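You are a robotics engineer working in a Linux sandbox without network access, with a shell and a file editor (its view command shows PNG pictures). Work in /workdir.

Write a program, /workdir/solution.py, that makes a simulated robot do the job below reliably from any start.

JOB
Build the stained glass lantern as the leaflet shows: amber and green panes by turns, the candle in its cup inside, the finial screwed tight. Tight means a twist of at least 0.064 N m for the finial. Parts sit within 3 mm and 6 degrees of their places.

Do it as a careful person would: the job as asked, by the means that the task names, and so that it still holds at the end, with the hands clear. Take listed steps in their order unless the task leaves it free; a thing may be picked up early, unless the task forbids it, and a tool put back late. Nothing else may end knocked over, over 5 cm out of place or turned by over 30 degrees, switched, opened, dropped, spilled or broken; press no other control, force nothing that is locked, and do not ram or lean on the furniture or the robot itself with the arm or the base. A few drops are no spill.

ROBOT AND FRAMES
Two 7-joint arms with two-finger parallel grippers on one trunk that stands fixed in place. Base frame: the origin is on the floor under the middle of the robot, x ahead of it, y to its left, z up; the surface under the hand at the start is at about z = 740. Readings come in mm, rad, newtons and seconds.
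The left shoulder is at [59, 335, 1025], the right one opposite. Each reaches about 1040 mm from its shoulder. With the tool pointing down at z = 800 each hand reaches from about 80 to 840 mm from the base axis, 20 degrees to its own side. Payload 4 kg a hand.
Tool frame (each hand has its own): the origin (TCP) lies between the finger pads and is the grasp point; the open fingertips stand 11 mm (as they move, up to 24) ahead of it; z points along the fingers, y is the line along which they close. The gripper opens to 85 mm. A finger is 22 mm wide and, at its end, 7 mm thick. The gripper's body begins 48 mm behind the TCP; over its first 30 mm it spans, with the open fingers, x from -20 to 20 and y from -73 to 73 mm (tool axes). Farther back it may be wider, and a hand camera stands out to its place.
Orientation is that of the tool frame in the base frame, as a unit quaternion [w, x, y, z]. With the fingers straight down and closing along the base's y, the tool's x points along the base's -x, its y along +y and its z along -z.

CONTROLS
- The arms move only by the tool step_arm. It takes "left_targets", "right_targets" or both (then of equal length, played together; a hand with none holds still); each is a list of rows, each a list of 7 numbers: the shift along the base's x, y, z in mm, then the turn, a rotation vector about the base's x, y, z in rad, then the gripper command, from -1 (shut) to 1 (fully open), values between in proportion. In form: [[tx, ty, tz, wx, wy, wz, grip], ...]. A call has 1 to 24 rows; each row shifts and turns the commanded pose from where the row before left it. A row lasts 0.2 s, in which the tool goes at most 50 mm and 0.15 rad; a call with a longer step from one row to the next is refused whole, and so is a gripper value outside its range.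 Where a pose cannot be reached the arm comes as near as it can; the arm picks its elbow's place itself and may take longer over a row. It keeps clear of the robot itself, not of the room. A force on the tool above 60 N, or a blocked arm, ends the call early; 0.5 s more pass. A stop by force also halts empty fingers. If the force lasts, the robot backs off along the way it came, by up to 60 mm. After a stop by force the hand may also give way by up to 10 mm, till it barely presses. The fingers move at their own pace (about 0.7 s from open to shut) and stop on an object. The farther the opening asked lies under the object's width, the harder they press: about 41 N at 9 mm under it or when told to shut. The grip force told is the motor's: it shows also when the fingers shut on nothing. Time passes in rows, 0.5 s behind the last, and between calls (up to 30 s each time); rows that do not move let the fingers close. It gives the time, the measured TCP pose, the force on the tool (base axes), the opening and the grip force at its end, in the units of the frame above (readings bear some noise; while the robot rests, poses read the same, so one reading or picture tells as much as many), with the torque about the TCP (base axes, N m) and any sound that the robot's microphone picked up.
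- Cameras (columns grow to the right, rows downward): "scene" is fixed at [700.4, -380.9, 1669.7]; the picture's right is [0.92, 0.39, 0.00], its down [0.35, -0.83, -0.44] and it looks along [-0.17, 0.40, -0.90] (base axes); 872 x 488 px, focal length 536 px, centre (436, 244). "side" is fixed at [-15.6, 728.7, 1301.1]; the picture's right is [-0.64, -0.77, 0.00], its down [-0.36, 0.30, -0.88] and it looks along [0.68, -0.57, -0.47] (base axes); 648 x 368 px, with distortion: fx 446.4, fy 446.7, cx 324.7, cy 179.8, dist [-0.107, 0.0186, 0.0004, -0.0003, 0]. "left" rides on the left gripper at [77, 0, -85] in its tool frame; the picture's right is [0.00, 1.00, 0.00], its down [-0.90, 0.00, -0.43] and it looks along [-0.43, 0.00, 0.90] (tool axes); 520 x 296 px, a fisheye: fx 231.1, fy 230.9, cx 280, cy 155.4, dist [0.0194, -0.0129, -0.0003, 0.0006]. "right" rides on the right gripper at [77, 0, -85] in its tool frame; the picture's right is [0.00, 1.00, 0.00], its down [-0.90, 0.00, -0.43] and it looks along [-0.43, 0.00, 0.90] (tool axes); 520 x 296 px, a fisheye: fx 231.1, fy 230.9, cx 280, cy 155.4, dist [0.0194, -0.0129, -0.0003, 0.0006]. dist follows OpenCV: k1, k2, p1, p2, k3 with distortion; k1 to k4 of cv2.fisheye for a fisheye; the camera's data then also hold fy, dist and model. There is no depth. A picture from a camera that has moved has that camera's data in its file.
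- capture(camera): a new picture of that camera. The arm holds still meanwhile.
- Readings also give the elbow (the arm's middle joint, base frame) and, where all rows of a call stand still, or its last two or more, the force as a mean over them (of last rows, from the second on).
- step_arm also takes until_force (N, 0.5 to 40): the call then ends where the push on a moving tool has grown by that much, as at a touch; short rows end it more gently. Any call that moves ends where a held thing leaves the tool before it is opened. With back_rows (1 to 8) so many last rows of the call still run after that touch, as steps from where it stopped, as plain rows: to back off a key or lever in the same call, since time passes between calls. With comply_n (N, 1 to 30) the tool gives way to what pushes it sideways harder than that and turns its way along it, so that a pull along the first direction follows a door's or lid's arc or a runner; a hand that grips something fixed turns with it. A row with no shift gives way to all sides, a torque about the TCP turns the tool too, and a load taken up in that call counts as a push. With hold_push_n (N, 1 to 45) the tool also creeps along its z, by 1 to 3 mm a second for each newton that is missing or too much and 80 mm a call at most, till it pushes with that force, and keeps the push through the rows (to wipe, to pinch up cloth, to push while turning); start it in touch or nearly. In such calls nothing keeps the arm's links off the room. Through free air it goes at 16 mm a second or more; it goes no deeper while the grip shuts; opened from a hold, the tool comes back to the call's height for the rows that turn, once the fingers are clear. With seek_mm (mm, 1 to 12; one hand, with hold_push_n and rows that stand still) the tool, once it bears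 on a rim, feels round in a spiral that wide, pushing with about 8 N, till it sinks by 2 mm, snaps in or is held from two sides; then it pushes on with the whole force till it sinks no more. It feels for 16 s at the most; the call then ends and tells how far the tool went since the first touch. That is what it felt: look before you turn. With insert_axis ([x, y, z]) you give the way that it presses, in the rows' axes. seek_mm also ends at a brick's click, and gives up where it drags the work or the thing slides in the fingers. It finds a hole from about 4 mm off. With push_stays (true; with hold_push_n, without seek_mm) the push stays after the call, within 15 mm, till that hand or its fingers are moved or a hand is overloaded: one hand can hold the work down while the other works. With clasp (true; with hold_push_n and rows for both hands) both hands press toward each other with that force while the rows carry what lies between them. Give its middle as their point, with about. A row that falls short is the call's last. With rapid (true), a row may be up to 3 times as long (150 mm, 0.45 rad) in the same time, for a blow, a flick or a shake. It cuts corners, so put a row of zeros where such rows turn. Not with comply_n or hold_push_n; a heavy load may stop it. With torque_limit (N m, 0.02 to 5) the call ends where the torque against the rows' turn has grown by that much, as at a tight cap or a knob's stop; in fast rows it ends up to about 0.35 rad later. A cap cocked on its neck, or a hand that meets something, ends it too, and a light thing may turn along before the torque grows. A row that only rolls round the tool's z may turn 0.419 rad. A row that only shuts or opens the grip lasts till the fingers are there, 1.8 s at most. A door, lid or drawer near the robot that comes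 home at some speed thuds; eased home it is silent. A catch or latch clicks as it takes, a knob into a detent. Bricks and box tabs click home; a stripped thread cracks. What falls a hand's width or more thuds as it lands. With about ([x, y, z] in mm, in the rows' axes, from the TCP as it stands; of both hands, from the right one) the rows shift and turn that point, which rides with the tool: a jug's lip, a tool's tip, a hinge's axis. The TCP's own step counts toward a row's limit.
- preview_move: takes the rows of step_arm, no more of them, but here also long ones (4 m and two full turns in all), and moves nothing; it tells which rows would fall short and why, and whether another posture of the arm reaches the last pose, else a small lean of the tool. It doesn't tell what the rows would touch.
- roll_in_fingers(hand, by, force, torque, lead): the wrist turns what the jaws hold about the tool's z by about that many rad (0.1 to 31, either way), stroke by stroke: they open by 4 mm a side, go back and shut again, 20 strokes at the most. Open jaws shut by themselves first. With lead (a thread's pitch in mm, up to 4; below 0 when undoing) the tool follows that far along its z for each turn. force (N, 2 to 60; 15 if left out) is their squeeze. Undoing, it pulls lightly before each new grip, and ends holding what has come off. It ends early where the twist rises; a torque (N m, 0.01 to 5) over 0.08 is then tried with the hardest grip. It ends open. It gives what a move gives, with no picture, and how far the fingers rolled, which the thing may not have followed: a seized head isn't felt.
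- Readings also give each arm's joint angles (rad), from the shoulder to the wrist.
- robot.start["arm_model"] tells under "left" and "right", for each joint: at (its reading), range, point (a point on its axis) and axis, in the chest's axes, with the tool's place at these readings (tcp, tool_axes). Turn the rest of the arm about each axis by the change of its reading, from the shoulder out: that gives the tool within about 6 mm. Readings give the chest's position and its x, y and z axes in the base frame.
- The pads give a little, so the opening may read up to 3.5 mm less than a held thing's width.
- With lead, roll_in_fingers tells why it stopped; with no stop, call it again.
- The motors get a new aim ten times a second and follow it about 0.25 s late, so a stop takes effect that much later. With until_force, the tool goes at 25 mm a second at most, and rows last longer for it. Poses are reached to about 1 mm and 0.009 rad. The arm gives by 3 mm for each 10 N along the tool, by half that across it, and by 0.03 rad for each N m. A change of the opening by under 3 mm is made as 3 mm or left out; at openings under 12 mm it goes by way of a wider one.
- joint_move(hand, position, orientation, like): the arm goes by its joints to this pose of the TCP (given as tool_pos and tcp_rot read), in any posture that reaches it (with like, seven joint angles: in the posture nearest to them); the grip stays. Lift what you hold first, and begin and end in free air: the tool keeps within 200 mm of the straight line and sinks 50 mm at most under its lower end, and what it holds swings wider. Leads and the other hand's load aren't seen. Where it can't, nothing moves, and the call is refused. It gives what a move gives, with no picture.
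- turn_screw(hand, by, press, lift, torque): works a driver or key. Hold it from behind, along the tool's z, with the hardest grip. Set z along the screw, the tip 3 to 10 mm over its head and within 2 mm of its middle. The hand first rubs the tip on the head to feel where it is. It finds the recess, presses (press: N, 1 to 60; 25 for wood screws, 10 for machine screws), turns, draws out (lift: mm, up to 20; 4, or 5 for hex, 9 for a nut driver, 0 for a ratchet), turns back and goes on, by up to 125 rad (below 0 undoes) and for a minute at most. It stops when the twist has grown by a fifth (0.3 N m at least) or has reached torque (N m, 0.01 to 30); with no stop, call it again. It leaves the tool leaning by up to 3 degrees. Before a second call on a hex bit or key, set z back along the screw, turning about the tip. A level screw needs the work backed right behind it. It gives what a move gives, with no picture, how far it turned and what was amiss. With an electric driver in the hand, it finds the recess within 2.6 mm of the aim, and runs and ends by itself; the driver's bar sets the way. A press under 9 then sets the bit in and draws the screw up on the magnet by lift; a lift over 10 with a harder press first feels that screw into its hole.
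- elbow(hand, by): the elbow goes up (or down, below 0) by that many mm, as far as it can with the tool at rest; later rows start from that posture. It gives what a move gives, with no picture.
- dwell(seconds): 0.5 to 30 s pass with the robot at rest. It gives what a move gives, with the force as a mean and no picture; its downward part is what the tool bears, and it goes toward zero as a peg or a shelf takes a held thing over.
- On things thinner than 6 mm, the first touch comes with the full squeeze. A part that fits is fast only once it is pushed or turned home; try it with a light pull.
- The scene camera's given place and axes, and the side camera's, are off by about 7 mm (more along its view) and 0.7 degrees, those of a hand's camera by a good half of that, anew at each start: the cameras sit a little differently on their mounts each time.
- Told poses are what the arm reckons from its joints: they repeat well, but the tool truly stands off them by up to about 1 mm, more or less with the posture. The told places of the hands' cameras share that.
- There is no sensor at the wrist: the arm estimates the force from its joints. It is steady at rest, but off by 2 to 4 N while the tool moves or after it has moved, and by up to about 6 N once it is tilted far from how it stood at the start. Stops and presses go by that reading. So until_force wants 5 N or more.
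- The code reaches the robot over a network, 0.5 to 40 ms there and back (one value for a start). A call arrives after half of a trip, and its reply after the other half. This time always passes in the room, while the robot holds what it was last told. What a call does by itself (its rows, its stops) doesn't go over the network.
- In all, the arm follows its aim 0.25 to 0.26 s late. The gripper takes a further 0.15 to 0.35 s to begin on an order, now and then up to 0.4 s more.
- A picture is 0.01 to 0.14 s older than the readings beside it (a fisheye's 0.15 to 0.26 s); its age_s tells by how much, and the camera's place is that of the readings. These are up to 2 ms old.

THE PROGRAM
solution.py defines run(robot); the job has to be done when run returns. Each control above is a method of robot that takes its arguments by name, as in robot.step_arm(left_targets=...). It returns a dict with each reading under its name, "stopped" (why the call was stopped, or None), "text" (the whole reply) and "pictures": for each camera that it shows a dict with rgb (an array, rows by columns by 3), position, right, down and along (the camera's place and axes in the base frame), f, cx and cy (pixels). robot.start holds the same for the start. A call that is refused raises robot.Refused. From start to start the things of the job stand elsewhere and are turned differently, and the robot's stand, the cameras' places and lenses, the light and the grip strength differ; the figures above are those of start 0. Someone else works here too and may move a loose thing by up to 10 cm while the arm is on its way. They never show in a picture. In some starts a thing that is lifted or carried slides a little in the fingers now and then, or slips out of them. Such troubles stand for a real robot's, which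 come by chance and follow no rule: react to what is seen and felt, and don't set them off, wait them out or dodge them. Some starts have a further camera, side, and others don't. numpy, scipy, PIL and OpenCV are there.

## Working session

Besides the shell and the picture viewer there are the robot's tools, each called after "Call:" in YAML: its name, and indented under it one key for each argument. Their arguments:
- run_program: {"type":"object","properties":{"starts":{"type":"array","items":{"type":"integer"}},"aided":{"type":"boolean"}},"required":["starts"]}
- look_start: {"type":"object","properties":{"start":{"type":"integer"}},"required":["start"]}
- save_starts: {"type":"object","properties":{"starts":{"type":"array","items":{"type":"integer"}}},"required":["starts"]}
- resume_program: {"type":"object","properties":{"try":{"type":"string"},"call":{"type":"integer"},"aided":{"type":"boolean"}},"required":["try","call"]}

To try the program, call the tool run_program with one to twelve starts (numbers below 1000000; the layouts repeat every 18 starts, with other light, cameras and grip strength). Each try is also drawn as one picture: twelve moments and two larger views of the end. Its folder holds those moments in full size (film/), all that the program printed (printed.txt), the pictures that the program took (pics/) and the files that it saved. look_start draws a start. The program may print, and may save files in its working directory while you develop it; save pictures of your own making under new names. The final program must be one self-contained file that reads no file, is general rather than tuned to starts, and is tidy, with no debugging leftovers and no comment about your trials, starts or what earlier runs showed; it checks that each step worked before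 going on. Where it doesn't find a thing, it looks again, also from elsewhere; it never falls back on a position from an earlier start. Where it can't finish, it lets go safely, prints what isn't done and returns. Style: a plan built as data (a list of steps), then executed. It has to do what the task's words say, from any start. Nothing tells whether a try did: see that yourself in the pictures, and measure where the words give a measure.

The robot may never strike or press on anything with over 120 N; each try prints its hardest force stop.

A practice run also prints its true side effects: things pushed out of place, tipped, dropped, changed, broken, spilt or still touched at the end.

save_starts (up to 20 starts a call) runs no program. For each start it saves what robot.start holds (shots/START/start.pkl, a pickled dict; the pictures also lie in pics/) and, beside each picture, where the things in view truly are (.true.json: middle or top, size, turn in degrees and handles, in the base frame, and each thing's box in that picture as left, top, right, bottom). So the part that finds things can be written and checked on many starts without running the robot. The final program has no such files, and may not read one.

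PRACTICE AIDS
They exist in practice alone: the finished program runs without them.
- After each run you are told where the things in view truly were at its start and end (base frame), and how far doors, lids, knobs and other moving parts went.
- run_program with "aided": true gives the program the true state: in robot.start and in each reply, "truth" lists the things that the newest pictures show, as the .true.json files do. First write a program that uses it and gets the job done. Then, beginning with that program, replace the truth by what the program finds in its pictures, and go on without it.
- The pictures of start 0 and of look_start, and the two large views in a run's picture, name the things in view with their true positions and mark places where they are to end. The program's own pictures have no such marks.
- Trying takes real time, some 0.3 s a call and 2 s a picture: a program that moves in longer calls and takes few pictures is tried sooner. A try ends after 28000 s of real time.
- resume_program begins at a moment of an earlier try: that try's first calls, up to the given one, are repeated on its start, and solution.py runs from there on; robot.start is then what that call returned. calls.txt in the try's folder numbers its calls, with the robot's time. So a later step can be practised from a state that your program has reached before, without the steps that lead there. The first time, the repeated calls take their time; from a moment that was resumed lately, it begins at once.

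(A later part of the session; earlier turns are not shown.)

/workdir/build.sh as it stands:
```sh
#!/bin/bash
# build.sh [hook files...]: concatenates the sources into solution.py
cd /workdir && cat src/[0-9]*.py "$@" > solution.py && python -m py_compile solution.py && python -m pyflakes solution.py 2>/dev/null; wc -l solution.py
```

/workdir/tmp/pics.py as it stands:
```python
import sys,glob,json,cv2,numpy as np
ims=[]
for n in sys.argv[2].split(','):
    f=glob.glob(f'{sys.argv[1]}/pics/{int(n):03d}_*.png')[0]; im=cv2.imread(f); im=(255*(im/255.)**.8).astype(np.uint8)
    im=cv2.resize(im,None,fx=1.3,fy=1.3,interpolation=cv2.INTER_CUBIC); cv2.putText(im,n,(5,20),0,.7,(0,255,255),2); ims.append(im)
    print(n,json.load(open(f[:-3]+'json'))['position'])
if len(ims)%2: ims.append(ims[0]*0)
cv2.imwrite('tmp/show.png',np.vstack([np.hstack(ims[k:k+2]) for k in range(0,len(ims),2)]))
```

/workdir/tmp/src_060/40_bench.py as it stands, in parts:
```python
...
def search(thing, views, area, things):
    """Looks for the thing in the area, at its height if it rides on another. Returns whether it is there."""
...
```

```bash
cd /workdir && cat src/30_vision.py
```

```text
# --------------------------------------------------------------------------------------- vision

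WORKSPACE = np.array([[250.0, 860.0], [-550.0, 650.0]])     # where things are looked for: x and y
CELL = 4.0                                                  # of the grid that is searched
BLUR = 0.4                                                  # pixels by which a whole outline may look too wide
CONTRAST = np.array([[0.5, 0.5, 0.5], [1.5, -1.5, 0.0], [1.0, 1.0, -2.0]])      # tints count more than shadows
WHITISH = [MATERIALS.index("pale"), MATERIALS.index("wax")]
# The odds of an overexposed pixel: in general, and of a white one where the table is that bright too.
GLINT = [{"brass": 0.5, "pale": 0.5, "wood": 0.5}.get(name, 0) for name in MATERIALS]
GLARE = [{"table": 0.65, "pale": 0.35}.get(name, 0) for name in MATERIALS]


def colour_odds(features):
    """For each pixel, how likely each material is, by heavy-tailed bell curves."""
    odds = []
    for mean, spread, (a, b, c) in PALETTE.values():
        whiten = inv(np.linalg.cholesky([[1, a, b], [a, 1, c], [b, c, 1]])) / spread
        distance = cv2.transform(cv2.transform(features, np.c_[whiten, -whiten @ mean]) ** 2, np.ones((1, 3)))
        odds.append(cv2.pow(4 + distance, -3.5) * np.float32(np.linalg.det(whiten)))
    return np.dstack(odds) / sum(odds)[..., None]


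def sample(image, pixels):
    pixels = pixels.astype(np.float32)
    return cv2.remap(image, pixels[..., 0], pixels[..., 1], cv2.INTER_LINEAR)


class View:
    """A picture of a hand's fisheye camera."""

    def __init__(self, arm, picture):
        self.arm = arm
        self.told = shift(*picture["position"])
        axes = np.transpose([picture["right"], picture["down"], picture["along"]])
        self.told[:3, :3] = Rotation.from_matrix(axes).as_matrix()
        self.focal = np.array([picture["f"], picture["fy"]])
        self.centre = np.array([picture["cx"], picture["cy"]])
        self.bend = np.array([*picture["dist"][::-1], 1.0])
        self.hand = Thing("hand", arm.pose, solids=hand_solids(arm.width))
        self.size = picture["rgb"].shape[1::-1]
        self.grid = np.stack(np.meshgrid(*(np.arange(1.5, length, 4) for length in self.size)), -1)
        self.read_colours(picture["rgb"].astype(np.float32))

    @property
    def pose(self):
        return self.told @ self.arm.mount

    def project(self, points):
        local = apply(inv(self.pose), points)
        off_axis = norm(local[..., :2], axis=-1, keepdims=True) + 1e-9
        angle = np.arctan2(off_axis, local[..., 2:])
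        bent = angle * np.polyval(self.bend, np.minimum(angle, 1.3) ** 2)
        return self.centre + self.focal * local[..., :2] / off_axis * bent

    def rays(self, pixels):
        flat = (pixels - self.centre) / self.focal
        angle = bent = norm(flat, axis=-1, keepdims=True) + 1e-9
        for _ in range(4):
            angle = bent / np.polyval(self.bend, angle ** 2)
        return np.concatenate([flat / bent * np.sin(angle), np.cos(angle)], -1) @ self.pose[:3, :3].T

    def slant(self, point):
        """How far off the vertical the point is seen."""
        way = place(self.pose) - point
        return np.degrees(np.arccos(way[2] / norm(way)))

    def inside(self, pixels, margin=3):
        return (((pixels > margin) & (pixels < np.subtract(self.size, 1 + margin))).all(-1)
                & (norm((pixels - self.centre) / self.focal, axis=-1) < 1.08))

    def scene(self, things):
        """The hand and the things; what the hand holds is put where it was for this picture."""
        return [self.hand, *(Thing(thing.kind, thing.seat, self.hand) if thing.carrier is self.arm else thing
                             for thing in things)]

    def free_of(self, things):
        """Which points of the picture's coarse grid show neither the hand nor one of the things."""
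        distances = cast(place(self.pose), self.rays(self.grid).reshape(-1, 3), self.scene(things))[2]
        return self.inside(self.grid, 0) & ~ndimage.binary_dilation(np.isfinite(distances).reshape(self.grid.shape[:2]))

    def table_colour(self, rgb):
        """The table's tint, its mean brightness, and its brightness around each pixel."""
        rays, origin = self.rays(self.grid), place(self.pose)
        ground = origin[:2] + rays[..., :2] * (origin[2] - TABLE_Z) / np.maximum(-rays[..., 2:], 1e-3)
        table = self.free_of([]) & ((ground > WORKSPACE[:, 0] + 40) & (ground < WORKSPACE[:, 1] - 80)).all(-1)
        small = cv2.resize(rgb, table.shape[::-1], interpolation=cv2.INTER_AREA) + 1
        bright, tint = small.mean(2), small / small.mean(2, keepdims=True)
        white = table & (small.max(2) > 250) & (small.min(2) > 215)
        table &= small.max(2) <= 250
        if table.sum() < 50:
            raise Setback(f"the {self.arm.side} camera does not see the table")
        table &= bright > 0.55 * np.percentile(bright[table], 80)
        self.arm.whites.append(np.median(tint[table], axis=0))
        off_white = np.abs(tint - np.median(self.arm.whites, axis=0)).max(2)
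        table &= off_white < max(0.025, np.percentile(off_white[table], 10))
        level, weight = np.median(bright[table | white]), (table | white).astype(np.float32)
        total, weight = ndimage.gaussian_filter([weight * bright, weight], (0, 6, 6))
        return np.median(tint[table], axis=0), level, cv2.resize((total + 0.02 * level) / (weight + 0.02), self.size)

    def read_colours(self, rgb):
        """Balances the picture on the table's grey, and finds the odds of the materials at each pixel."""
        tint, level, light = self.table_colour(rgb)
        self.contrast = cv2.transform(rgb / tint / level, CONTRAST)
        red, green, blue = cv2.split(cv2.GaussianBlur(rgb, (0, 0), 0.7) / tint / light[..., None] + 0.05)
        self.odds = colour_odds(np.log(np.dstack([(red + green + blue) / 3.15, red / green, blue / green])))
        light *= tint.max()
        overexposed = rgb.max(2) > np.clip(1.2 * light, 230, 250)
        self.glare = overexposed & (rgb.min(2) > 215) & (light > 215)
        self.odds[overexposed], self.odds[self.glare] = GLINT, GLARE


class Outline:
    """Points on those edges of a thing that a view should show, given the other things."""

    def __init__(self, thing, view, things):
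        self.thing, self.view = thing, view
        pose = thing.pose
        eye = apply(inv(pose), place(view.pose))
        points, tangents, owners = [], [], []
        for solid in thing.solids:
            ahead = (solid.middle - eye) / norm(solid.middle - eye)
            across = np.cross(ahead, np.eye(3)[np.abs(ahead).argmin()])
            rays = solid.points - eye
            flat = rays @ np.transpose([across, np.cross(ahead, across)]) / np.maximum(rays @ ahead, 1)[:, None]
            corners = solid.points[cv2.convexHull(flat.astype(np.float32), returnPoints=False)[:, 0]]
            corners = np.vstack([corners, corners[:1]])
            lengths = norm(np.diff(view.project(apply(pose, corners)), axis=0), axis=1) + 1e-6
            marks = np.r_[0, lengths.cumsum()]
            steps = np.arange(0, marks[-1], max(2.0, np.sqrt(marks[-1]) / 6))
            side = np.searchsorted(marks, steps, "right") - 1
            tangents.append(np.diff(corners, axis=0)[side] / lengths[side, None])
            points.append(corners[side] + tangents[-1] * (steps - marks[side])[:, None])
            owners += [solid] * len(steps)
        self.points, self.tangents = np.vstack(points), np.vstack(tangents)
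        pixels, normals = self.pixels()
        rays = view.rays(np.vstack([pixels - 0.5 * normals, pixels + 2.0 * normals]))
        scene = dict.fromkeys([thing, *view.scene(other for other in things if other is not thing)])
        solids, materials, distances = (a.reshape(2, -1) for a in cast(place(view.pose), rays, scene))
        keep = (view.inside(pixels) & (solids[0] == np.array(owners)) & (materials[0] != materials[1])
                & (distances[1] > distances[0] - 8) & ~np.isin(solids[1], view.hand.solids))
        glare = sample(view.glare.astype(np.float32), np.stack([pixels - 2 * normals, pixels + 2 * normals])) > 0.5
        keep &= ~(glare.all(0) & np.isin(materials[0], WHITISH))
        if thing is view.hand:
            keep &= np.isin(solids[0], thing.solids[:2])
        self.points, self.tangents, self.materials = self.points[keep], self.tangents[keep], materials[:, keep]

    def pixels(self):
        """Where the points lie in the picture, and the edge's outward normals there."""
        pixels, further = self.view.project(apply(self.thing.pose, [self.points, self.points + 0.1 * self.tangents]))
        along = (further - pixels) / (norm(further - pixels, axis=1, keepdims=True) + 1e-9)
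        return pixels, along[:, ::-1] * [1, -1]

    def measure(self, reach):
        """Looks across the edge, about reach pixels far. Returns for each point how far out the edge
        is seen, how clear it is (0 to 1), how well it confirms the pose, and how the point's pixel
        moves out as the point shifts."""
        pixels, normals = self.pixels()
        steps = np.arange(-np.ceil(1.6 * reach) - 3, np.ceil(1.6 * reach) + 3.1, 0.5)
        lines = pixels[:, None] + steps[:, None] * normals[:, None]
        colour, odds = sample(self.view.contrast, lines), sample(self.view.odds, lines)
        own = odds[..., self.thing.materials].sum(2)
        alien = odds[..., [TABLE, OTHER]].sum(2) + 1 - own
        stands_out = ((own[:, (steps < -0.7) & (steps > -3.2)].max(1) > 0.3)
                      & ((alien[:, steps > 2].mean(1) > 0.5) | (self.materials[1] != TABLE)))
        narrow, wide = colour[:, 6:-2] - colour[:, 2:-6], colour[:, 8:] - colour[:, :-8]
        slope = np.maximum((narrow * wide).sum(2) / (norm(wide, axis=2) + 1e-3), 0)
        rows = np.arange(len(pixels))
        inner = odds[rows, :, self.materials[0]] - odds[rows, :, self.materials[1]]
        shaded = (self.materials[1] == TABLE) & (self.materials[0] != OTHER)
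        inner[shaded] = 0.5 * (inner - odds[..., TABLE] - 2 * odds[..., OTHER])[shaded]
        fitting = np.clip(0.25 + inner[:, :-8] - inner[:, 8:], 0.03, 1)
        steps = steps[4:-4]
        peaks = (slope[:, 1:-1] >= slope[:, :-2]) & (slope[:, 1:-1] > slope[:, 2:])
        score = (np.sqrt(slope) * fitting * np.exp(-0.5 * (steps / reach) ** 2))[:, 1:-1] * peaks
        best = score.argmax(1) + 1
        before, top, after = (slope[rows, best + k] for k in (-1, 0, 1))
        offset = steps[best] + 0.25 * np.clip((after - before) / (2 * top - before - after + 1e-6), -2, 2)
        clearness = np.clip(top / 0.12 - 0.15, 0, 1) * (score.max(1) > 0) * np.minimum(4 * fitting[rows, best], 1)
        moved = self.view.project(apply(self.thing.pose, self.points) + 0.1 * np.eye(3)[:, None])
        confirms = ((clearness > 0.12) & stands_out) / (1 + (offset / 1.8) ** 4)
        return offset, clearness, confirms, ((moved - pixels) * normals).sum(2).T / 0.1


def outlines(thing, views, things):
    corners = apply(thing.pose, thing.corners)
    found = (Outline(thing, view, things) for view in views if view.inside(view.project(corners)).any())
    return [outline for outline in found if len(outline.points) > 3]


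def twin_at(points, thing, things):
    """Whether another thing of the same kind is known to be at each of the points."""
    twins = [other for other in things if other.kind == thing.kind and other is not thing]
    return np.any([norm(points - twin.middle, axis=-1) < 15 for twin in twins], axis=0)


def quality(thing, views, things):
    """The share of the thing's outline that the views confirm. It is low where little of it is in view,
    and nil where another of its kind already accounts for what is seen."""
    confirms = [outline.measure(1.5)[2] for outline in outlines(thing, views, things)]
    if len(confirms) < min(len(views), 2) or twin_at(thing.middle, thing, things):
        return 0.0
    return sum(part.sum() for part in confirms) / max(sum(map(len, confirms)), 40)


def pull(points, gradient, pivot):
    """How the points' pixels move out as a body shifts along and turns about the pivot's axes."""
    return np.hstack([gradient @ pivot[:3, :3], np.cross(points - place(pivot), gradient) @ pivot[:3, :3]])


def adjust(free, views, things, reaches=(5, 3, 1.5), mount_play=None):
    """Moves things till their outlines lie on the edges in the views, and with mount_play the cameras
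    on their mounts too. free gives for each thing a pivot and its play: how far it is likely to
    shift along and to turn about the pivot's axes."""
    bodies = list(free) + (list(dict.fromkeys(view.arm for view in views)) if mount_play else [])
    plays = [free[body][1] if body in free else mount_play for body in bodies]
    spread = np.concatenate([[*play[:3], *np.radians(play[3:])] for play in plays]) + 1e-5
    slot = {body: slice(6 * k, 6 * k + 6) for k, body in enumerate(bodies)}
    total = np.zeros(len(spread))
    for reach in reaches:
        edges = [outline for thing in free for outline in
                 outlines(thing, [view for view in views if thing.kind != "hand" or thing is view.hand], things)]
        for _ in range(3):
            matrix, vector = np.diag(spread ** -2.0), -total / spread ** 2
            for outline in edges:
                thing, view = outline.thing, outline.view
                offset, clearness, _, gradient = outline.measure(reach)
                points = apply(thing.pose, outline.points)
                rows = np.zeros((len(points), len(spread)))
                rows[:, slot[thing]] = pull(points, gradient, free[thing][0])
                if mount_play:
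                    rows[:, slot[view.arm]] = -pull(points, gradient, view.pose)
                weight = clearness / (1 + (2 * offset / reach) ** 2) * min(1.0, 150 / len(points))
                weighted = rows.T * weight
                weighted -= np.outer(weighted.sum(1), weight) / (weight.sum() + BLUR ** -2)
                matrix += weighted @ rows
                vector += weighted @ offset
            step = np.linalg.solve(matrix, vector)
            total += step
            for body in bodies:
                if body in free:
                    pivot = free[body][0]
                    body.pose = pivot @ twist(step[slot[body]]) @ inv(pivot) @ body.pose
                else:
                    body.mount = body.mount @ twist(step[slot[body]])


def on_table(thing):
    """The pivot and the play of a thing that stands or lies on something level."""
    return shift(*thing.middle), (10, 10, 0, 0, 0, 12)


def in_slot(thing):
    """The pivot and the play of a pane that stands in a rack."""
    askew = abs(thing.pose[2, 1]) > 0.15
    return thing.pose, (0.7, 3, 0.5, 3, 1.5, 1) if askew else (0.7, 2, 0, 0.3, 1.5, 1)


def in_seat(thing):
    """The pivot and the play of a part that has been fitted, but may not be fully down."""
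    return thing.pose, (1, 1, 5, 0.5, 0.5, 1)


def anyhow(thing):
    """The pivot and the play of a thing that may be tilted or off the table."""
    return shift(*thing.middle), (6, 6, 6, 8, 8, 8)


def in_hand(thing):
    """The pivot and the play of a held thing, which slides downwards if at all."""
    tool = thing.carrier.pose
    pivot = shift(*apply(tool, [0, 0, 12])) @ turn_z(bearing(tool[:3, 1]) - 90)
    return pivot, (0.6, 0.5, 6, 0.5, 1.2 if thing.kind in PANES else 0.6, 2 if thing.kind == "roof" else 0.5)


def refine(thing, starts, play, views, things, least):
    """Adjusts the thing from each of the poses in starts and keeps the one that the views confirm best.
    Returns its quality if that reaches least; else 0, and the thing is left as it was."""
    best, seat = 0.0, thing.seat
    for pose in starts:
        thing.pose = pose
        adjust({thing: play(thing)}, views, things, reaches=(5, 3, 2, 1.5))
        score = quality(thing, views, things)
        if score > max(least, best + 0.02):
            best, seat = score, thing.seat
    thing.seat = seat
    return best


def candidates(thing, poses, views, things, area):
    """The most likely places in the area for the thing in one of the poses, going by its colours."""
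    riders = [other for other in things if other.rides_on(thing)]
    known = [other for other in things if other is not thing and other not in riders]
    materials = list({material for part in (thing, *riders) for material in part.materials} - {OTHER})
    xs, ys = (np.arange(low - 100, high + 100, CELL) for low, high in area)
    shares = [(view, view.odds[..., materials].sum(2), view.free_of(known).astype(np.float32)) for view in views]
    layers, found = {}, []
    for rest in poses:
        z = TABLE_Z + round(apply(rest, thing.solids[0].middle)[2])
        if z not in layers:
            points = np.stack(np.meshgrid(xs, ys, [z]), -1)[:, :, 0]
            total, weight = 0, 0.05
            for view, share, free in shares:
                pixels = view.project(points)
                trust = sample(free, (pixels - 1.5) / 4)
                total, weight = total + trust * sample(share, pixels), weight + trust
            layers[z] = total / weight
        footprint = np.zeros((53, 53), np.uint8)
        hull = cv2.convexHull(np.int32(16 * (26 + apply(rest, thing.corners)[:, :2] / CELL)))
        cv2.fillConvexPoly(footprint, hull, 1, shift=4)
        distance = ndimage.distance_transform_edt(1 - footprint)
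        ring = (distance > 1) & (distance < 4.5)
        score = cv2.filter2D(layers[z], -1, footprint / footprint.sum() - ring / ring.sum())[25:-25, 25:-25]
        for row, column in np.argwhere((score == ndimage.maximum_filter(score, 9)) & (score > 0.15)):
            found.append((score[row, column], shift(xs[column + 25], ys[row + 25], TABLE_Z) @ rest))
    chosen = []
    for _, pose in sorted(found, key=lambda entry: -entry[0]):
        alike = [other for other in chosen if other[2, :3] @ pose[2, :3] > 0.5]
        changes = [inv(other) @ pose for other in alike]
        if len(alike) < 5 and all(norm(place(c)) > 25 or norm(rotation_vector(c)) > 0.7 for c in changes):
            chosen.append(pose)
    return chosen


def tumbled(thing, views, things, area, seed):
    """A pose in the area, at any tilt, in which the thing's body covers much of its colour and little else."""
    dice = np.random.default_rng(seed)
    body = thing.solids[thing.kind in PANES]
    points = dice.dirichlet([0.5 / len(body.points)] * len(body.points), 80) @ (body.points - body.middle)
    shares = []
    for view in views:
        others = view.scene(other for other in things if other is not thing)
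        expected = cast(place(view.pose), view.rays(view.grid).reshape(-1, 3), others)[1]
        share = sample(cv2.blur(np.minimum(3 * view.odds[..., body.material], 1), (4, 4)), view.grid)
        share = cv2.morphologyEx(share, cv2.MORPH_CLOSE, np.ones((5, 5))) - 0.4
        taken = ndimage.binary_dilation(np.isin(expected, [*thing.materials, BRASS]).reshape(share.shape))
        shares.append(np.where(taken, np.minimum(share, 0), share))
    grid = box(*(np.arange(low, high, 8) for low, high in area), TABLE_Z + np.arange(2, 130, 8))
    score = sum(sample(share, (view.project(grid.reshape(-1, 16, 3)) - 1.5) / 4)
                for view, share in zip(views, shares))
    places = np.repeat(grid[np.argsort(1e6 * twin_at(grid, thing, things) - score.ravel())[:200]], 20, axis=0)
    turns = Rotation.random(len(places), dice)
    for spread in (1.0, 1.0, 0.7, 0.5, 0.3, 0.2, 0.1, 0.05, 0.0):
        spun, score = np.einsum("nij,kj->nki", turns.as_matrix(), points), 0
        places[:, 2] = np.maximum(places[:, 2], TABLE_Z - spun[..., 2].min(1))
        for view, share in zip(views, shares):
            pixels = view.project(spun + places[:, None])
            centred = pixels - pixels.mean(1, keepdims=True)
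            size = np.abs(np.linalg.det(centred.transpose(0, 2, 1) @ centred)) ** 0.5
            score += size * sample(share, (pixels - 1.5) / 4).mean(1)
        best = np.repeat(np.argsort(1e6 * twin_at(places, thing, things) - score)[:50], 30)
        turns = Rotation.from_rotvec(dice.normal(0, 0.3 * spread, (len(best), 3))) * turns[best]
        places = places[best] + dice.normal(0, 8 * spread, (len(best), 3))
    return twist([*places[0], *turns[0].as_rotvec()]) @ shift(*-body.middle)
```

```bash
cd /workdir && ./build.sh dev/hook.py
```

```text
1795 solution.py
```

Call:
run_program:
  starts: [84567,62345]
  aided: true

```text
start 84567: the program ran to its end; ended at 782 s after 491 calls; force stops 0; side effects: none; picture: runs/063_start84567/film.png
truly, at the start (base frame, mm): lantern frame middle [669.0, 61.0, 797.0], turned 148.0 degrees; candle cup middle [424.0, 29.0, 752.0], turned -128.0 degrees; lantern candle middle [511.0, -150.0, 761.0], turned 168.0 degrees; amber pane middle [512.0, 246.0, 798.0], turned -63.0 degrees; amber pane middle [555.0, 269.0, 798.0], turned -63.0 degrees; amber pane middle [597.0, 291.0, 798.0], turned -63.0 degrees; green pane middle [644.0, -232.0, 798.0], turned -113.0 degrees; green pane middle [688.0, -251.0, 798.0], turned -113.0 degrees; green pane middle [732.0, -270.0, 798.0], turned -113.0 degrees; lantern roof middle [625.0, 485.0, 778.0], turned -19.0 degrees; finial middle [596.0, -449.0, 752.0], turned 150.0 degrees; pane rack middle [553.0, 268.0, 754.0], turned -63.0 degrees; pane rack middle [687.0, -251.0, 754.0], turned -113.0 degrees
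truly, at the end (base frame, mm): lantern frame middle [565.0, 0.0, 797.0], turned 138.0 degrees; candle cup middle [566.0, -1.0, 786.0], turned -9.0 degrees; lantern candle middle [566.0, 0.0, 799.0], turned -70.0 degrees; amber pane middle [603.0, 41.0, 804.0], turned -42.0 degrees; amber pane middle [510.0, 11.0, 804.0], turned 78.0 degrees; amber pane middle [583.0, -53.0, 804.0], turned -162.0 degrees; green pane middle [549.0, 53.0, 804.0], turned 18.0 degrees; green pane middle [528.0, -41.0, 804.0], turned -42.0 degrees; green pane middle [620.0, -11.0, 804.0], turned -102.0 degrees; lantern roof middle [565.0, 0.0, 885.0], turned -162.0 degrees; finial middle [565.0, 0.0, 934.0], turned -142.0 degrees; pane rack middle [553.0, 268.0, 754.0], turned -63.0 degrees; pane rack middle [687.0, -251.0, 754.0], turned -113.0 degrees
[28] fit_pane amber 2 | something slipped out of the left hand
[52] fit_roof | something slipped out of the left hand
The lantern is built.

start 62345: the program ran to its end; ended at 792 s after 497 calls; force stops 0; side effects: none; picture: runs/063_start62345/film.png
truly, at the start (base frame, mm): lantern frame middle [696.0, -11.0, 797.0], turned 87.0 degrees; candle cup middle [461.0, -39.0, 752.0], turned -143.0 degrees; lantern candle middle [531.0, -126.0, 761.0], turned -92.0 degrees; amber pane middle [680.0, 307.0, 798.0], turned -125.0 degrees; amber pane middle [719.0, 279.0, 798.0], turned -125.0 degrees; amber pane middle [759.0, 252.0, 798.0], turned -125.0 degrees; green pane middle [636.0, -187.0, 798.0], turned -84.0 degrees; green pane middle [683.0, -182.0, 798.0], turned -84.0 degrees; green pane middle [731.0, -177.0, 798.0], turned -84.0 degrees; lantern roof middle [746.0, 490.0, 778.0], turned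 60.0 degrees; finial middle [635.0, -278.0, 752.0], turned -79.0 degrees; pane rack middle [682.0, -182.0, 754.0], turned -84.0 degrees; pane rack middle [718.0, 280.0, 754.0], turned -125.0 degrees
truly, at the end (base frame, mm): lantern frame middle [561.0, -3.0, 797.0], turned 90.0 degrees; candle cup middle [560.0, -3.0, 786.0], turned 96.0 degrees; lantern candle middle [560.0, -2.0, 799.0], turned 139.0 degrees; amber pane middle [589.0, 45.0, 804.0], turned -30.0 degrees; amber pane middle [506.0, -3.0, 804.0], turned 90.0 degrees; amber pane middle [589.0, -51.0, 804.0], turned -150.0 degrees; green pane middle [533.0, 46.0, 804.0], turned -150.0 degrees; green pane middle [533.0, -51.0, 804.0], turned -30.0 degrees; green pane middle [618.0, -2.0, 804.0], turned 90.0 degrees; lantern roof middle [561.0, -3.0, 885.0], turned -148.0 degrees; finial middle [561.0, -3.0, 934.0], turned 151.0 degrees; pane rack middle [682.0, -182.0, 754.0], turned -84.0 degrees
The lantern is built.
```

```bash
cd /workdir && ls runs/062_start84567 runs/062_start84567/film; ls runs/062_start84567/pics | grep png | sed -n 50,75p | tr '\n' ' '; head -3 runs/062_start84567/calls.txt; sed -n 440,500p runs/062_start84567/calls.txt | tr '\n' ';'; for n in 487 490 497 501; do cat runs/062_start84567/pics/${n}_*.json; echo; done; grep -n "capture" runs/062_start84567/calls.txt | sed -n 50,75p | tr '\n' ';'
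```

```text
runs/062_start84567:
calls.txt
film
film.png
pics
printed.txt
solution.py

runs/062_start84567/film:
00_0s.png
01_48s.png
02_97s.png
03_160s.png
04_249s.png
05_384s.png
06_628s.png
07_772s.png
08_955s.png
09_1176s.png
10_1453s.png
11_1751s.png
1107_left.png 1114_left.png 111_left.png 1123_left.png 1125_left.png 1128_left.png 1131_left.png 1134_left.png 1139_left.png 1142_left.png 1145_left.png 1148_left.png 1151_left.png 1155_right.png 1160_right.png 1165_right.png 1171_right.png 1175_left.png 1178_left.png 1181_left.png 1184_left.png 1190_left.png 1192_left.png 1196_left.png 1199_left.png 1202_left.png 1 3.7 s step_arm
2 6.5 s elbow
3 8.6 s step_arm
440 521.8 s step_arm;441 522.5 s step_arm;442 522.5 s capture;443 525.0 s step_arm;444 525.7 s step_arm;445 525.7 s capture;446 526.5 s step_arm;447 527.3 s step_arm;448 530.2 s step_arm;449 531.4 s step_arm;450 532.1 s step_arm;451 532.2 s capture;452 534.0 s step_arm;453 536.9 s step_arm;454 537.7 s step_arm;455 537.7 s capture;456 538.8 s step_arm;457 540.7 s step_arm;458 542.4 s step_arm;459 543.2 s step_arm;460 544.3 s step_arm;461 545.5 s step_arm;462 546.2 s step_arm;463 546.3 s capture;464 548.5 s step_arm;465 550.6 s step_arm;466 558.0 s joint_move;467 558.0 s preview_move;468 563.4 s step_arm;469 564.3 s step_arm;470 565.1 s step_arm;471 565.8 s step_arm;472 565.8 s capture;473 568.2 s step_arm;474 568.9 s step_arm;475 569.0 s capture;476 569.8 s step_arm;477 570.5 s step_arm;478 571.3 s step_arm;479 574.2 s step_arm;480 575.6 s step_arm;481 576.3 s step_arm;482 576.3 s capture;483 577.7 s step_arm;484 580.0 s step_arm;485 581.7 s elbow;486 581.8 s preview_move;487 586.2 s step_arm;488 587.7 s step_arm;489 587.8 s capture;490 589.4 s step_arm;491 590.2 s step_arm;492 590.2 s capture;493 591.8 s step_arm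;494 593.3 s step_arm;495 594.8 s step_arm;496 596.4 s step_arm;497 597.4 s step_arm;498 598.1 s step_arm;499 598.2 s capture;500 599.0 s step_arm;{"position": [363.9, 15.1, 1086.3], "right": [0.6978, -0.7163, -0.0008], "down": [-0.6756, -0.6579, -0.333], "along": [0.2381, 0.2329, -0.943], "f": 231.1, "cx": 280.0, "cy": 155.4, "fy": 230.9, "dist": [0.0194, -0.0129, -0.0003, 0.0006], "model": "fisheye", "age_s": 0.213}
{"position": [362.2, 13.7, 924.8], "right": [0.6998, -0.7143, -0.0019], "down": [-0.6735, -0.6589, -0.335], "along": [0.2381, 0.2357, -0.9422], "f": 231.1, "cx": 280.0, "cy": 155.4, "fy": 230.9, "dist": [0.0194, -0.0129, -0.0003, 0.0006], "model": "fisheye", "age_s": 0.238}
{"position": [362.4, 14.2, 879.9], "right": [0.712, -0.7022, 0.003], "down": [-0.6624, -0.673, -0.3292], "along": [0.2333, 0.2324, -0.9443], "f": 231.1, "cx": 280.0, "cy": 155.4, "fy": 230.9, "dist": [0.0194, -0.0129, -0.0003, 0.0006], "model": "fisheye", "age_s": 0.227}
{"position": [460.0, 109.8, 826.1], "right": [0.7042, -0.71, -0.0095], "down": [-0.2324, -0.2431, 0.9418], "along": [-0.6709, -0.661, -0.3363], "f": 231.1, "cx": 280.0, "cy": 155.4, "fy": 230.9, "dist": [0.0194, -0.0129, -0.0003, 0.0006], "model": "fisheye", "age_s": 0.213}
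310:310 378.9 s capture;320:320 394.2 s capture;323:323 396.3 s capture;328:328 402.2 s capture;334:334 409.8 s capture;337:337 413.8 s capture;348:348 424.5 s capture;364:364 433.2 s capture;368:368 436.9 s capture;371:371 439.5 s capture;381:381 452.0 s capture;386:386 457.2 s capture;411:411 476.0 s capture;415:415 479.7 s capture;420:420 485.4 s capture;427:427 497.1 s capture;442:442 522.5 s capture;445:445 525.7 s capture;451:451 532.2 s capture;455:455 537.7 s capture;463:463 546.3 s capture;472:472 565.8 s capture;475:475 569.0 s capture;482:482 576.3 s capture;489:489 587.8 s capture;492:492 590.2 s capture;
```

```bash
cd /workdir && ls runs/062_start84567/pics | grep png | sort -n | awk -F_ '$1>495 && $1<575' | tr '\n' ' '
```

```text
497_left.png 501_left.png 509_left.png 519_left.png 522_left.png 529_left.png 536_left.png 539_left.png 547_left.png 550_left.png 553_left.png 556_left.png 559_left.png 563_left.png 566_left.png 570_left.png 573_left.png 
```

```bash
cd /workdir && python tmp/pics.py runs/062_start84567 509,519,522,529,536,539,547,550
```

```text
509 [473.9, 126.3, 795.2]
519 [293.2, 40.5, 1056.2]
522 [293.6, 38.9, 897.8]
529 [293.3, 36.2, 854.4]
536 [502.4, -198.0, 1064.2]
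539 [624.0, -50.0, 1060.4]
547 [622.7, -52.3, 1050.7]
550 [622.9, -52.5, 1060.6]
```

View /workdir/tmp/show.png

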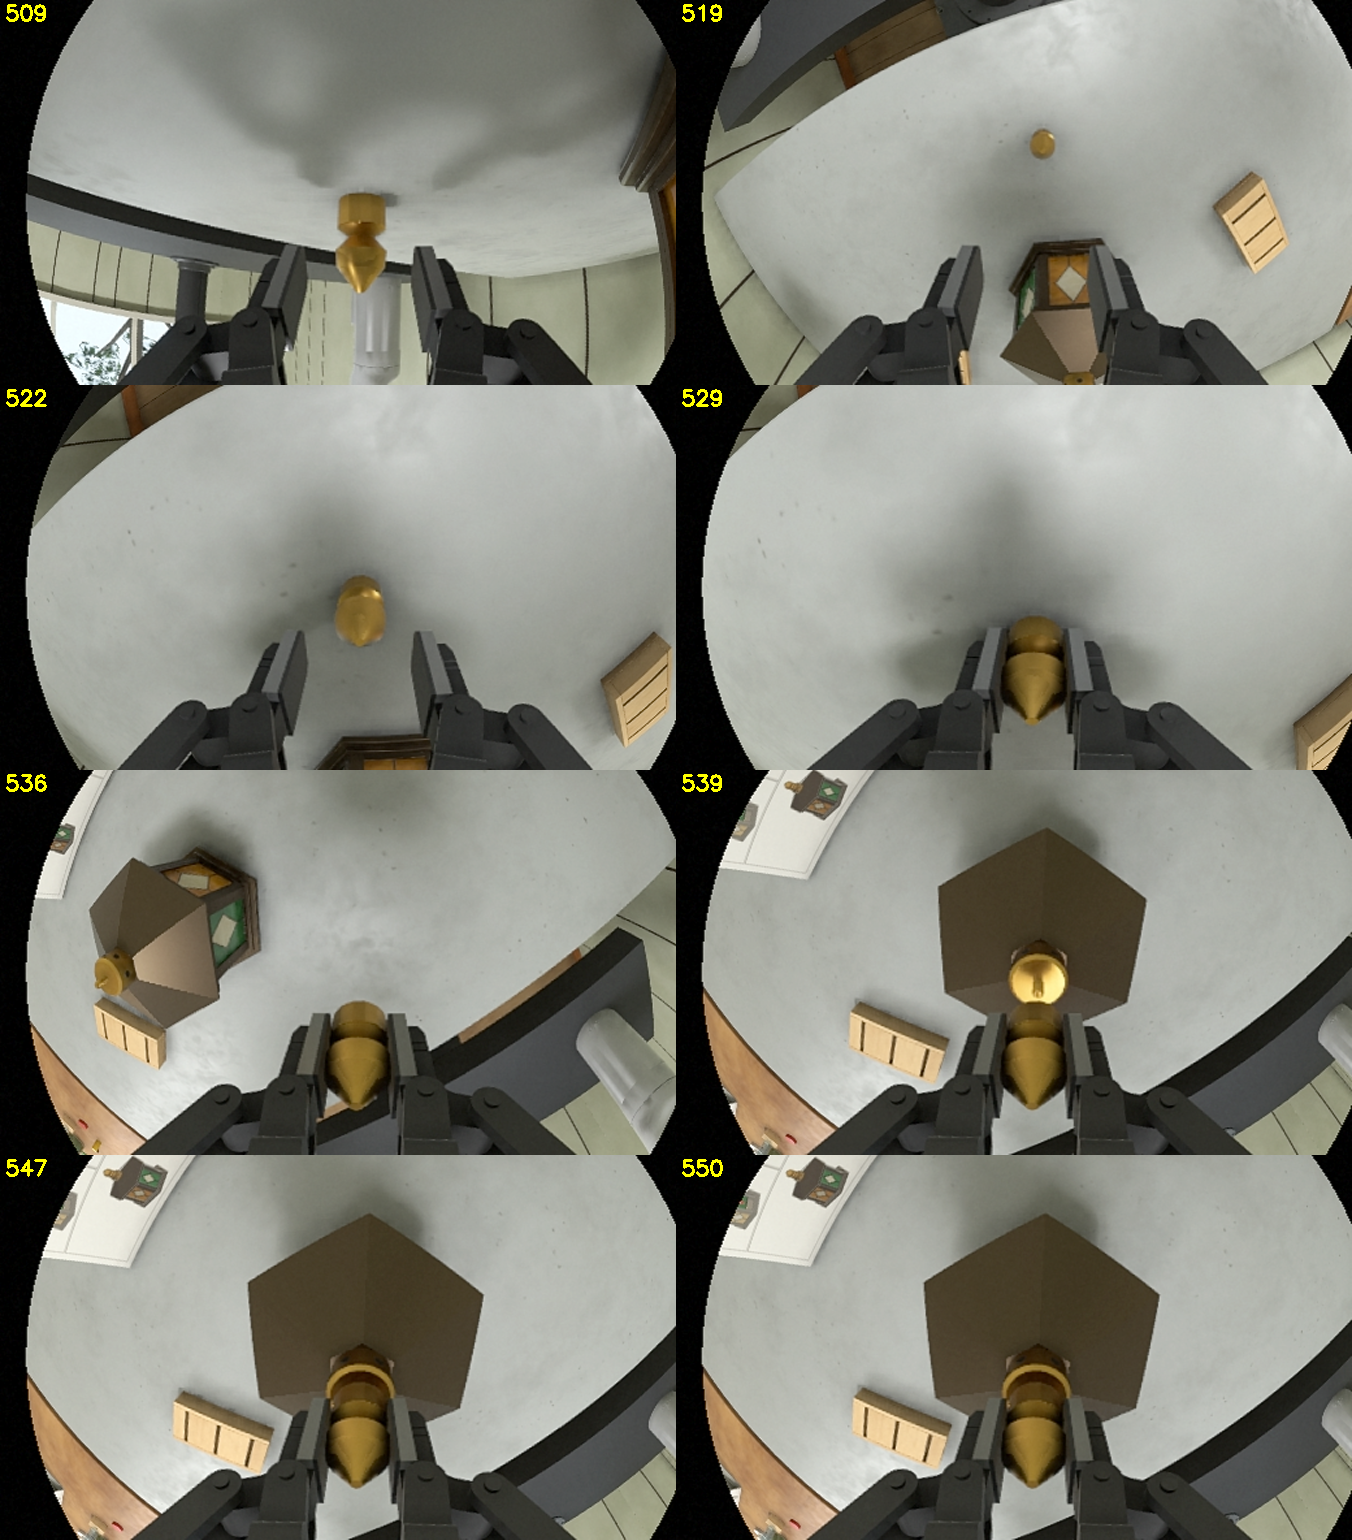

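```bash
cd /workdir && cat > solution.py <<'E'
def run(robot):
    s = robot.start
    print({k: s[k] for k in s if k.startswith("left_") and "joint" not in k}, s["stopped"])
    print([l for l in s["text"].split("\n") if not l.startswith(("left", "right", "chest"))])
    print([t for t in s.get("truth") or [] if t["name"] in ("finial", "lantern roof")])
    r = robot.capture(camera="left")
    print([(t["name"], t["centre"], t["tilt"]) for t in r.get("truth") or [] if t["name"] in ("finial", "lantern roof", "lantern frame")])
    raise SystemExit("probe")
E
```

```text
(no output)
```

Call:
resume_program:
  try: "062_start84567"
  call: 496
  aided: true

```text
start 84567: the program crashed; ended at 596 s after 1 calls; force stops 0; side effects: ln finial is still touched; picture: runs/064_start84567/film.png
truly, at the start (base frame, mm): lantern frame middle [669.0, 61.0, 797.0], turned 148.0 degrees; candle cup middle [424.0, 29.0, 752.0], turned -128.0 degrees; lantern candle middle [511.0, -150.0, 761.0], turned 168.0 degrees; amber pane middle [512.0, 246.0, 798.0], turned -63.0 degrees; amber pane middle [555.0, 269.0, 798.0], turned -63.0 degrees; amber pane middle [597.0, 291.0, 798.0], turned -63.0 degrees; green pane middle [644.0, -232.0, 798.0], turned -113.0 degrees; green pane middle [688.0, -251.0, 798.0], turned -113.0 degrees; green pane middle [732.0, -270.0, 798.0], turned -113.0 degrees; lantern roof middle [625.0, 485.0, 778.0], turned -19.0 degrees; finial middle [596.0, -449.0, 752.0], turned 150.0 degrees; pane rack middle [553.0, 268.0, 754.0], turned -63.0 degrees; pane rack middle [687.0, -251.0, 754.0], turned -113.0 degrees
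truly, at the end (base frame, mm): lantern frame middle [566.0, -3.0, 797.0], turned 137.0 degrees; candle cup middle [566.0, -4.0, 786.0], turned -14.0 degrees; lantern candle middle [566.0, -3.0, 799.0], turned -73.0 degrees; amber pane middle [604.0, 39.0, 804.0], turned -43.0 degrees; amber pane middle [511.0, 9.0, 804.0], turned 77.0 degrees; amber pane middle [583.0, -56.0, 804.0], turned -163.0 degrees; green pane middle [550.0, 50.0, 804.0], turned 17.0 degrees; green pane middle [528.0, -45.0, 804.0], turned -43.0 degrees; green pane middle [621.0, -15.0, 804.0], turned -103.0 degrees; lantern roof middle [565.0, -2.0, 885.0], turned -163.0 degrees; finial middle [565.0, -2.0, 940.0], turned 127.0 degrees; pane rack middle [553.0, 268.0, 754.0], turned -63.0 degrees; pane rack middle [687.0, -251.0, 754.0], turned -113.0 degrees; lantern leaflet middle [909.0, -12.0, 873.0], turned -84.0 degrees
{'left_tool_pos': [565.0, -2.1, 949.9], 'left_tcp_rot': [-0.004, 0.94, -0.341, 0.003], 'left_wrist_force': [-1.1, 0.3, -2.5], 'left_wrist_torque': [-0.09, -0.2, 0.1], 'left_grip_width': 24.3, 'left_finger_force': 21.5, 'left_elbow': [292.2, 142.1, 1322.1]} stopped in row 5 (left hand): the force on the tool changed by as much as was asked; the commanded pose now lies on the row's line, as far along as the tool got
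['time_s: 596.4', "stopped in row 5 (left hand): the force on the tool changed by as much as was asked; the commanded pose now lies on the row's line, as far along as the tool got"]
[{'name': 'lantern roof', 'centre': [565.0, -2.0, 885.0], 'size': [164.0, 142.0, 76.0], 'yaw': -163.0, 'tilt': 0, 'foot_top_z': [847.0, 923.0]}, {'name': 'finial', 'centre': [565.0, -2.0, 940.0], 'size': [25.0, 25.0, 46.0], 'yaw': 127.0, 'tilt': 0, 'foot_top_z': [917.0, 963.0]}]
[('lantern frame', [566.0, -3.0, 797.0], 0), ('lantern roof', [565.0, -2.0, 885.0], 0), ('finial', [565.0, -2.0, 940.0], 0)]
probe
```

Call:
resume_program:
  try: "062_start84567"
  call: 495
  aided: true

```text
start 84567: the program crashed; ended at 595 s after 1 calls; force stops 0; side effects: ln finial is still touched; picture: runs/065_start84567/film.png
truly, at the start (base frame, mm): lantern frame middle [669.0, 61.0, 797.0], turned 148.0 degrees; candle cup middle [424.0, 29.0, 752.0], turned -128.0 degrees; lantern candle middle [511.0, -150.0, 761.0], turned 168.0 degrees; amber pane middle [512.0, 246.0, 798.0], turned -63.0 degrees; amber pane middle [555.0, 269.0, 798.0], turned -63.0 degrees; amber pane middle [597.0, 291.0, 798.0], turned -63.0 degrees; green pane middle [644.0, -232.0, 798.0], turned -113.0 degrees; green pane middle [688.0, -251.0, 798.0], turned -113.0 degrees; green pane middle [732.0, -270.0, 798.0], turned -113.0 degrees; lantern roof middle [625.0, 485.0, 778.0], turned -19.0 degrees; finial middle [596.0, -449.0, 752.0], turned 150.0 degrees; pane rack middle [553.0, 268.0, 754.0], turned -63.0 degrees; pane rack middle [687.0, -251.0, 754.0], turned -113.0 degrees
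truly, at the end (base frame, mm): lantern frame middle [566.0, -3.0, 797.0], turned 137.0 degrees; candle cup middle [566.0, -4.0, 786.0], turned -14.0 degrees; lantern candle middle [566.0, -3.0, 799.0], turned -73.0 degrees; amber pane middle [604.0, 39.0, 804.0], turned -43.0 degrees; amber pane middle [511.0, 9.0, 804.0], turned 77.0 degrees; amber pane middle [583.0, -56.0, 804.0], turned -163.0 degrees; green pane middle [550.0, 50.0, 804.0], turned 17.0 degrees; green pane middle [528.0, -45.0, 804.0], turned -43.0 degrees; green pane middle [621.0, -15.0, 804.0], turned -103.0 degrees; lantern roof middle [565.0, -2.0, 885.0], turned -163.0 degrees; finial middle [565.0, -2.0, 940.0], turned 127.0 degrees; pane rack middle [553.0, 268.0, 754.0], turned -63.0 degrees; pane rack middle [687.0, -251.0, 754.0], turned -113.0 degrees; lantern leaflet middle [909.0, -12.0, 873.0], turned -84.0 degrees
{'left_tool_pos': [565.1, -2.1, 949.9], 'left_tcp_rot': [-0.004, 0.94, -0.341, 0.002], 'left_wrist_force': [-0.8, 0.6, 0.5], 'left_wrist_torque': [-0.06, -0.1, 0.09], 'left_grip_width': 24.3, 'left_finger_force': 21.5, 'left_elbow': [292.2, 142.1, 1322.1]} None
['time_s: 594.8']
[{'name': 'lantern roof', 'centre': [565.0, -2.0, 885.0], 'size': [164.0, 142.0, 76.0], 'yaw': -163.0, 'tilt': 0, 'foot_top_z': [847.0, 923.0]}, {'name': 'finial', 'centre': [565.0, -2.0, 940.0], 'size': [25.0, 25.0, 46.0], 'yaw': 127.0, 'tilt': 0, 'foot_top_z': [917.0, 963.0]}]
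[('lantern frame', [566.0, -3.0, 797.0], 0), ('lantern roof', [565.0, -2.0, 885.0], 0), ('finial', [565.0, -2.0, 940.0], 0)]
probe
```

Call:
resume_program:
  try: "062_start84567"
  call: 494
  aided: true

```text
start 84567: the program crashed; ended at 593 s after 1 calls; force stops 0; side effects: ln finial is still touched; picture: runs/066_start84567/film.png
truly, at the start (base frame, mm): lantern frame middle [669.0, 61.0, 797.0], turned 148.0 degrees; candle cup middle [424.0, 29.0, 752.0], turned -128.0 degrees; lantern candle middle [511.0, -150.0, 761.0], turned 168.0 degrees; amber pane middle [512.0, 246.0, 798.0], turned -63.0 degrees; amber pane middle [555.0, 269.0, 798.0], turned -63.0 degrees; amber pane middle [597.0, 291.0, 798.0], turned -63.0 degrees; green pane middle [644.0, -232.0, 798.0], turned -113.0 degrees; green pane middle [688.0, -251.0, 798.0], turned -113.0 degrees; green pane middle [732.0, -270.0, 798.0], turned -113.0 degrees; lantern roof middle [625.0, 485.0, 778.0], turned -19.0 degrees; finial middle [596.0, -449.0, 752.0], turned 150.0 degrees; pane rack middle [553.0, 268.0, 754.0], turned -63.0 degrees; pane rack middle [687.0, -251.0, 754.0], turned -113.0 degrees
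truly, at the end (base frame, mm): lantern frame middle [566.0, -3.0, 797.0], turned 137.0 degrees; candle cup middle [566.0, -4.0, 786.0], turned -14.0 degrees; lantern candle middle [566.0, -3.0, 799.0], turned -73.0 degrees; amber pane middle [604.0, 39.0, 804.0], turned -43.0 degrees; amber pane middle [511.0, 9.0, 804.0], turned 77.0 degrees; amber pane middle [583.0, -56.0, 804.0], turned -163.0 degrees; green pane middle [550.0, 50.0, 804.0], turned 17.0 degrees; green pane middle [528.0, -45.0, 804.0], turned -43.0 degrees; green pane middle [621.0, -15.0, 804.0], turned -103.0 degrees; lantern roof middle [565.0, -3.0, 885.0], turned -163.0 degrees; finial middle [565.0, -2.0, 960.0], turned 126.0 degrees; pane rack middle [553.0, 268.0, 754.0], turned -63.0 degrees; pane rack middle [687.0, -251.0, 754.0], turned -113.0 degrees; lantern leaflet middle [909.0, -12.0, 873.0], turned -84.0 degrees
{'left_tool_pos': [564.6, -2.0, 966.7], 'left_tcp_rot': [-0.006, 0.94, -0.341, 0.003], 'left_wrist_force': [-1.2, 0.0, -0.9], 'left_wrist_torque': [0.01, -0.18, 0.02], 'left_grip_width': 24.3, 'left_finger_force': 21.5, 'left_elbow': [289.2, 144.1, 1325.1]} None
['time_s: 593.3']
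[{'name': 'lantern roof', 'centre': [565.0, -3.0, 885.0], 'size': [164.0, 142.0, 76.0], 'yaw': -163.0, 'tilt': 0, 'foot_top_z': [847.0, 923.0]}, {'name': 'finial', 'centre': [565.0, -2.0, 960.0], 'size': [25.0, 25.0, 46.0], 'yaw': 126.0, 'tilt': 0, 'foot_top_z': [937.0, 983.0]}]
[('lantern frame', [566.0, -3.0, 797.0], 0), ('lantern roof', [565.0, -3.0, 885.0], 0), ('finial', [565.0, -2.0, 960.0], 0)]
probe
```

```bash
cd /workdir && cp tmp/solution_060.py solution.py
```

```text
(no output)
```

```bash
cd /workdir && python - <<'E'
import glob,re,collections
vals=collections.defaultdict(list)
for f in sorted(glob.glob('runs/*/notes.txt')):
    run=int(f[5:8]); step=''; tag=''
    if run<35: continue
    for l in open(f):
        if l.startswith('=='): step=l.split()[1]+(' '+l.split()[2] if 'round' in l else '')
        if l.startswith('['): tag=l
        m=re.search(r'lower short (\S+)',l)
        if m and 'insert' in tag: vals[step].append((float(m[1]),run))
for k,v in vals.items(): print(k,len(v),sorted(x for x,_ in v))
E
```

```text
fit_round cup 102 [-1.8, -1.8, -1.6, -1.5, -1.5, -1.4, -1.4, -1.3, -1.3, -1.2, -1.2, -1.2, -1.1, -1.0, -1.0, -1.0, -1.0, -1.0, -1.0, -0.9, -0.9, -0.9, -0.8, -0.8, -0.7, -0.6, -0.6, -0.6, -0.5, -0.5, -0.5, -0.5, -0.4, -0.4, -0.3, -0.2, -0.2, -0.2, -0.2, -0.2, -0.2, -0.2, -0.2, -0.1, -0.1, -0.1, -0.1, 0.0, 0.0, 0.0, 0.1, 0.1, 0.1, 0.1, 0.1, 0.1, 0.2, 0.2, 0.3, 0.3, 0.3, 0.3, 0.4, 0.4, 0.4, 0.4, 0.4, 0.4, 0.4, 0.4, 0.5, 0.5, 0.5, 0.5, 0.5, 0.6, 0.6, 0.6, 0.7, 0.7, 0.8, 0.8, 0.8, 0.8, 0.9, 0.9, 0.9, 0.9, 1.0, 1.1, 1.2, 1.3, 1.5, 1.7, 1.8, 2.2, 2.4, 2.4, 3.0, 4.5, 4.9, 7.5]
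fit_round candle 101 [-3.9, -3.6, -2.1, -0.7, -0.6, -0.5, -0.5, -0.4, -0.3, -0.3, -0.3, -0.2, -0.2, -0.2, -0.2, -0.1, 0.0, 0.0, 0.0, 0.2, 0.2, 0.2, 0.2, 0.2, 0.2, 0.3, 0.3, 0.4, 0.4, 0.4, 0.4, 0.4, 0.5, 0.5, 0.5, 0.6, 0.6, 0.7, 0.7, 0.7, 0.8, 0.8, 0.8, 0.8, 0.8, 0.9, 0.9, 0.9, 0.9, 0.9, 0.9, 0.9, 0.9, 1.0, 1.0, 1.0, 1.0, 1.0, 1.1, 1.1, 1.1, 1.1, 1.1, 1.1, 1.1, 1.1, 1.1, 1.2, 1.2, 1.2, 1.2, 1.3, 1.4, 1.4, 1.4, 1.5, 1.5, 1.5, 1.6, 1.6, 1.6, 1.6, 1.7, 1.7, 1.7, 1.7, 1.7, 1.8, 1.8, 1.9, 2.0, 2.0, 2.1, 2.1, 2.1, 2.2, 2.3, 2.5, 2.9, 4.6, 5.3]
fit_pane 42 [-0.9, -0.7, -0.7, -0.5, -0.5, -0.5, -0.5, -0.4, -0.4, -0.4, -0.4, -0.3, -0.3, -0.3, -0.3, -0.2, -0.2, -0.1, -0.0, 0.0, 0.0, 0.1, 0.1, 0.1, 0.2, 0.2, 0.3, 0.4, 0.5, 0.5, 0.5, 0.5, 0.7, 0.8, 0.8, 0.8, 1.0, 1.2, 1.7, 3.4, 4.0, 5.3]
put_down 13 [-4.2, -4.1, -3.0, -2.6, -2.3, -1.5, 0.1, 1.8, 17.5, 17.6, 17.9, 21.5, 24.0]
fit_roof 46 [-1.3, -1.1, -0.9, -0.8, -0.5, -0.4, -0.3, -0.3, -0.3, -0.3, -0.2, -0.2, -0.1, -0.1, -0.1, -0.1, -0.0, 0.0, 0.0, -0.0, 0.0, 0.0, 0.0, 0.0, 0.1, 0.1, 0.2, 0.2, 0.2, 0.2, 0.3, 0.3, 0.3, 0.4, 0.5, 0.6, 0.6, 0.6, 0.6, 0.7, 0.7, 0.7, 0.9, 1.0, 1.0, 1.7]
screw_finial 24 [-0.7, -0.2, 0.1, 0.2, 0.2, 0.5, 0.6, 0.6, 0.7, 1.0, 1.0, 1.1, 1.1, 1.1, 1.1, 1.2, 1.3, 1.3, 1.7, 2.0, 2.7, 2.8, 4.9, 5.2]
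pick_only 17 [-1.1, -0.3, -0.1, -0.1, 0.2, 0.2, 0.2, 0.3, 0.6, 0.7, 0.8, 0.9, 1.3, 1.3, 1.7, 2.5, 3.6]
```

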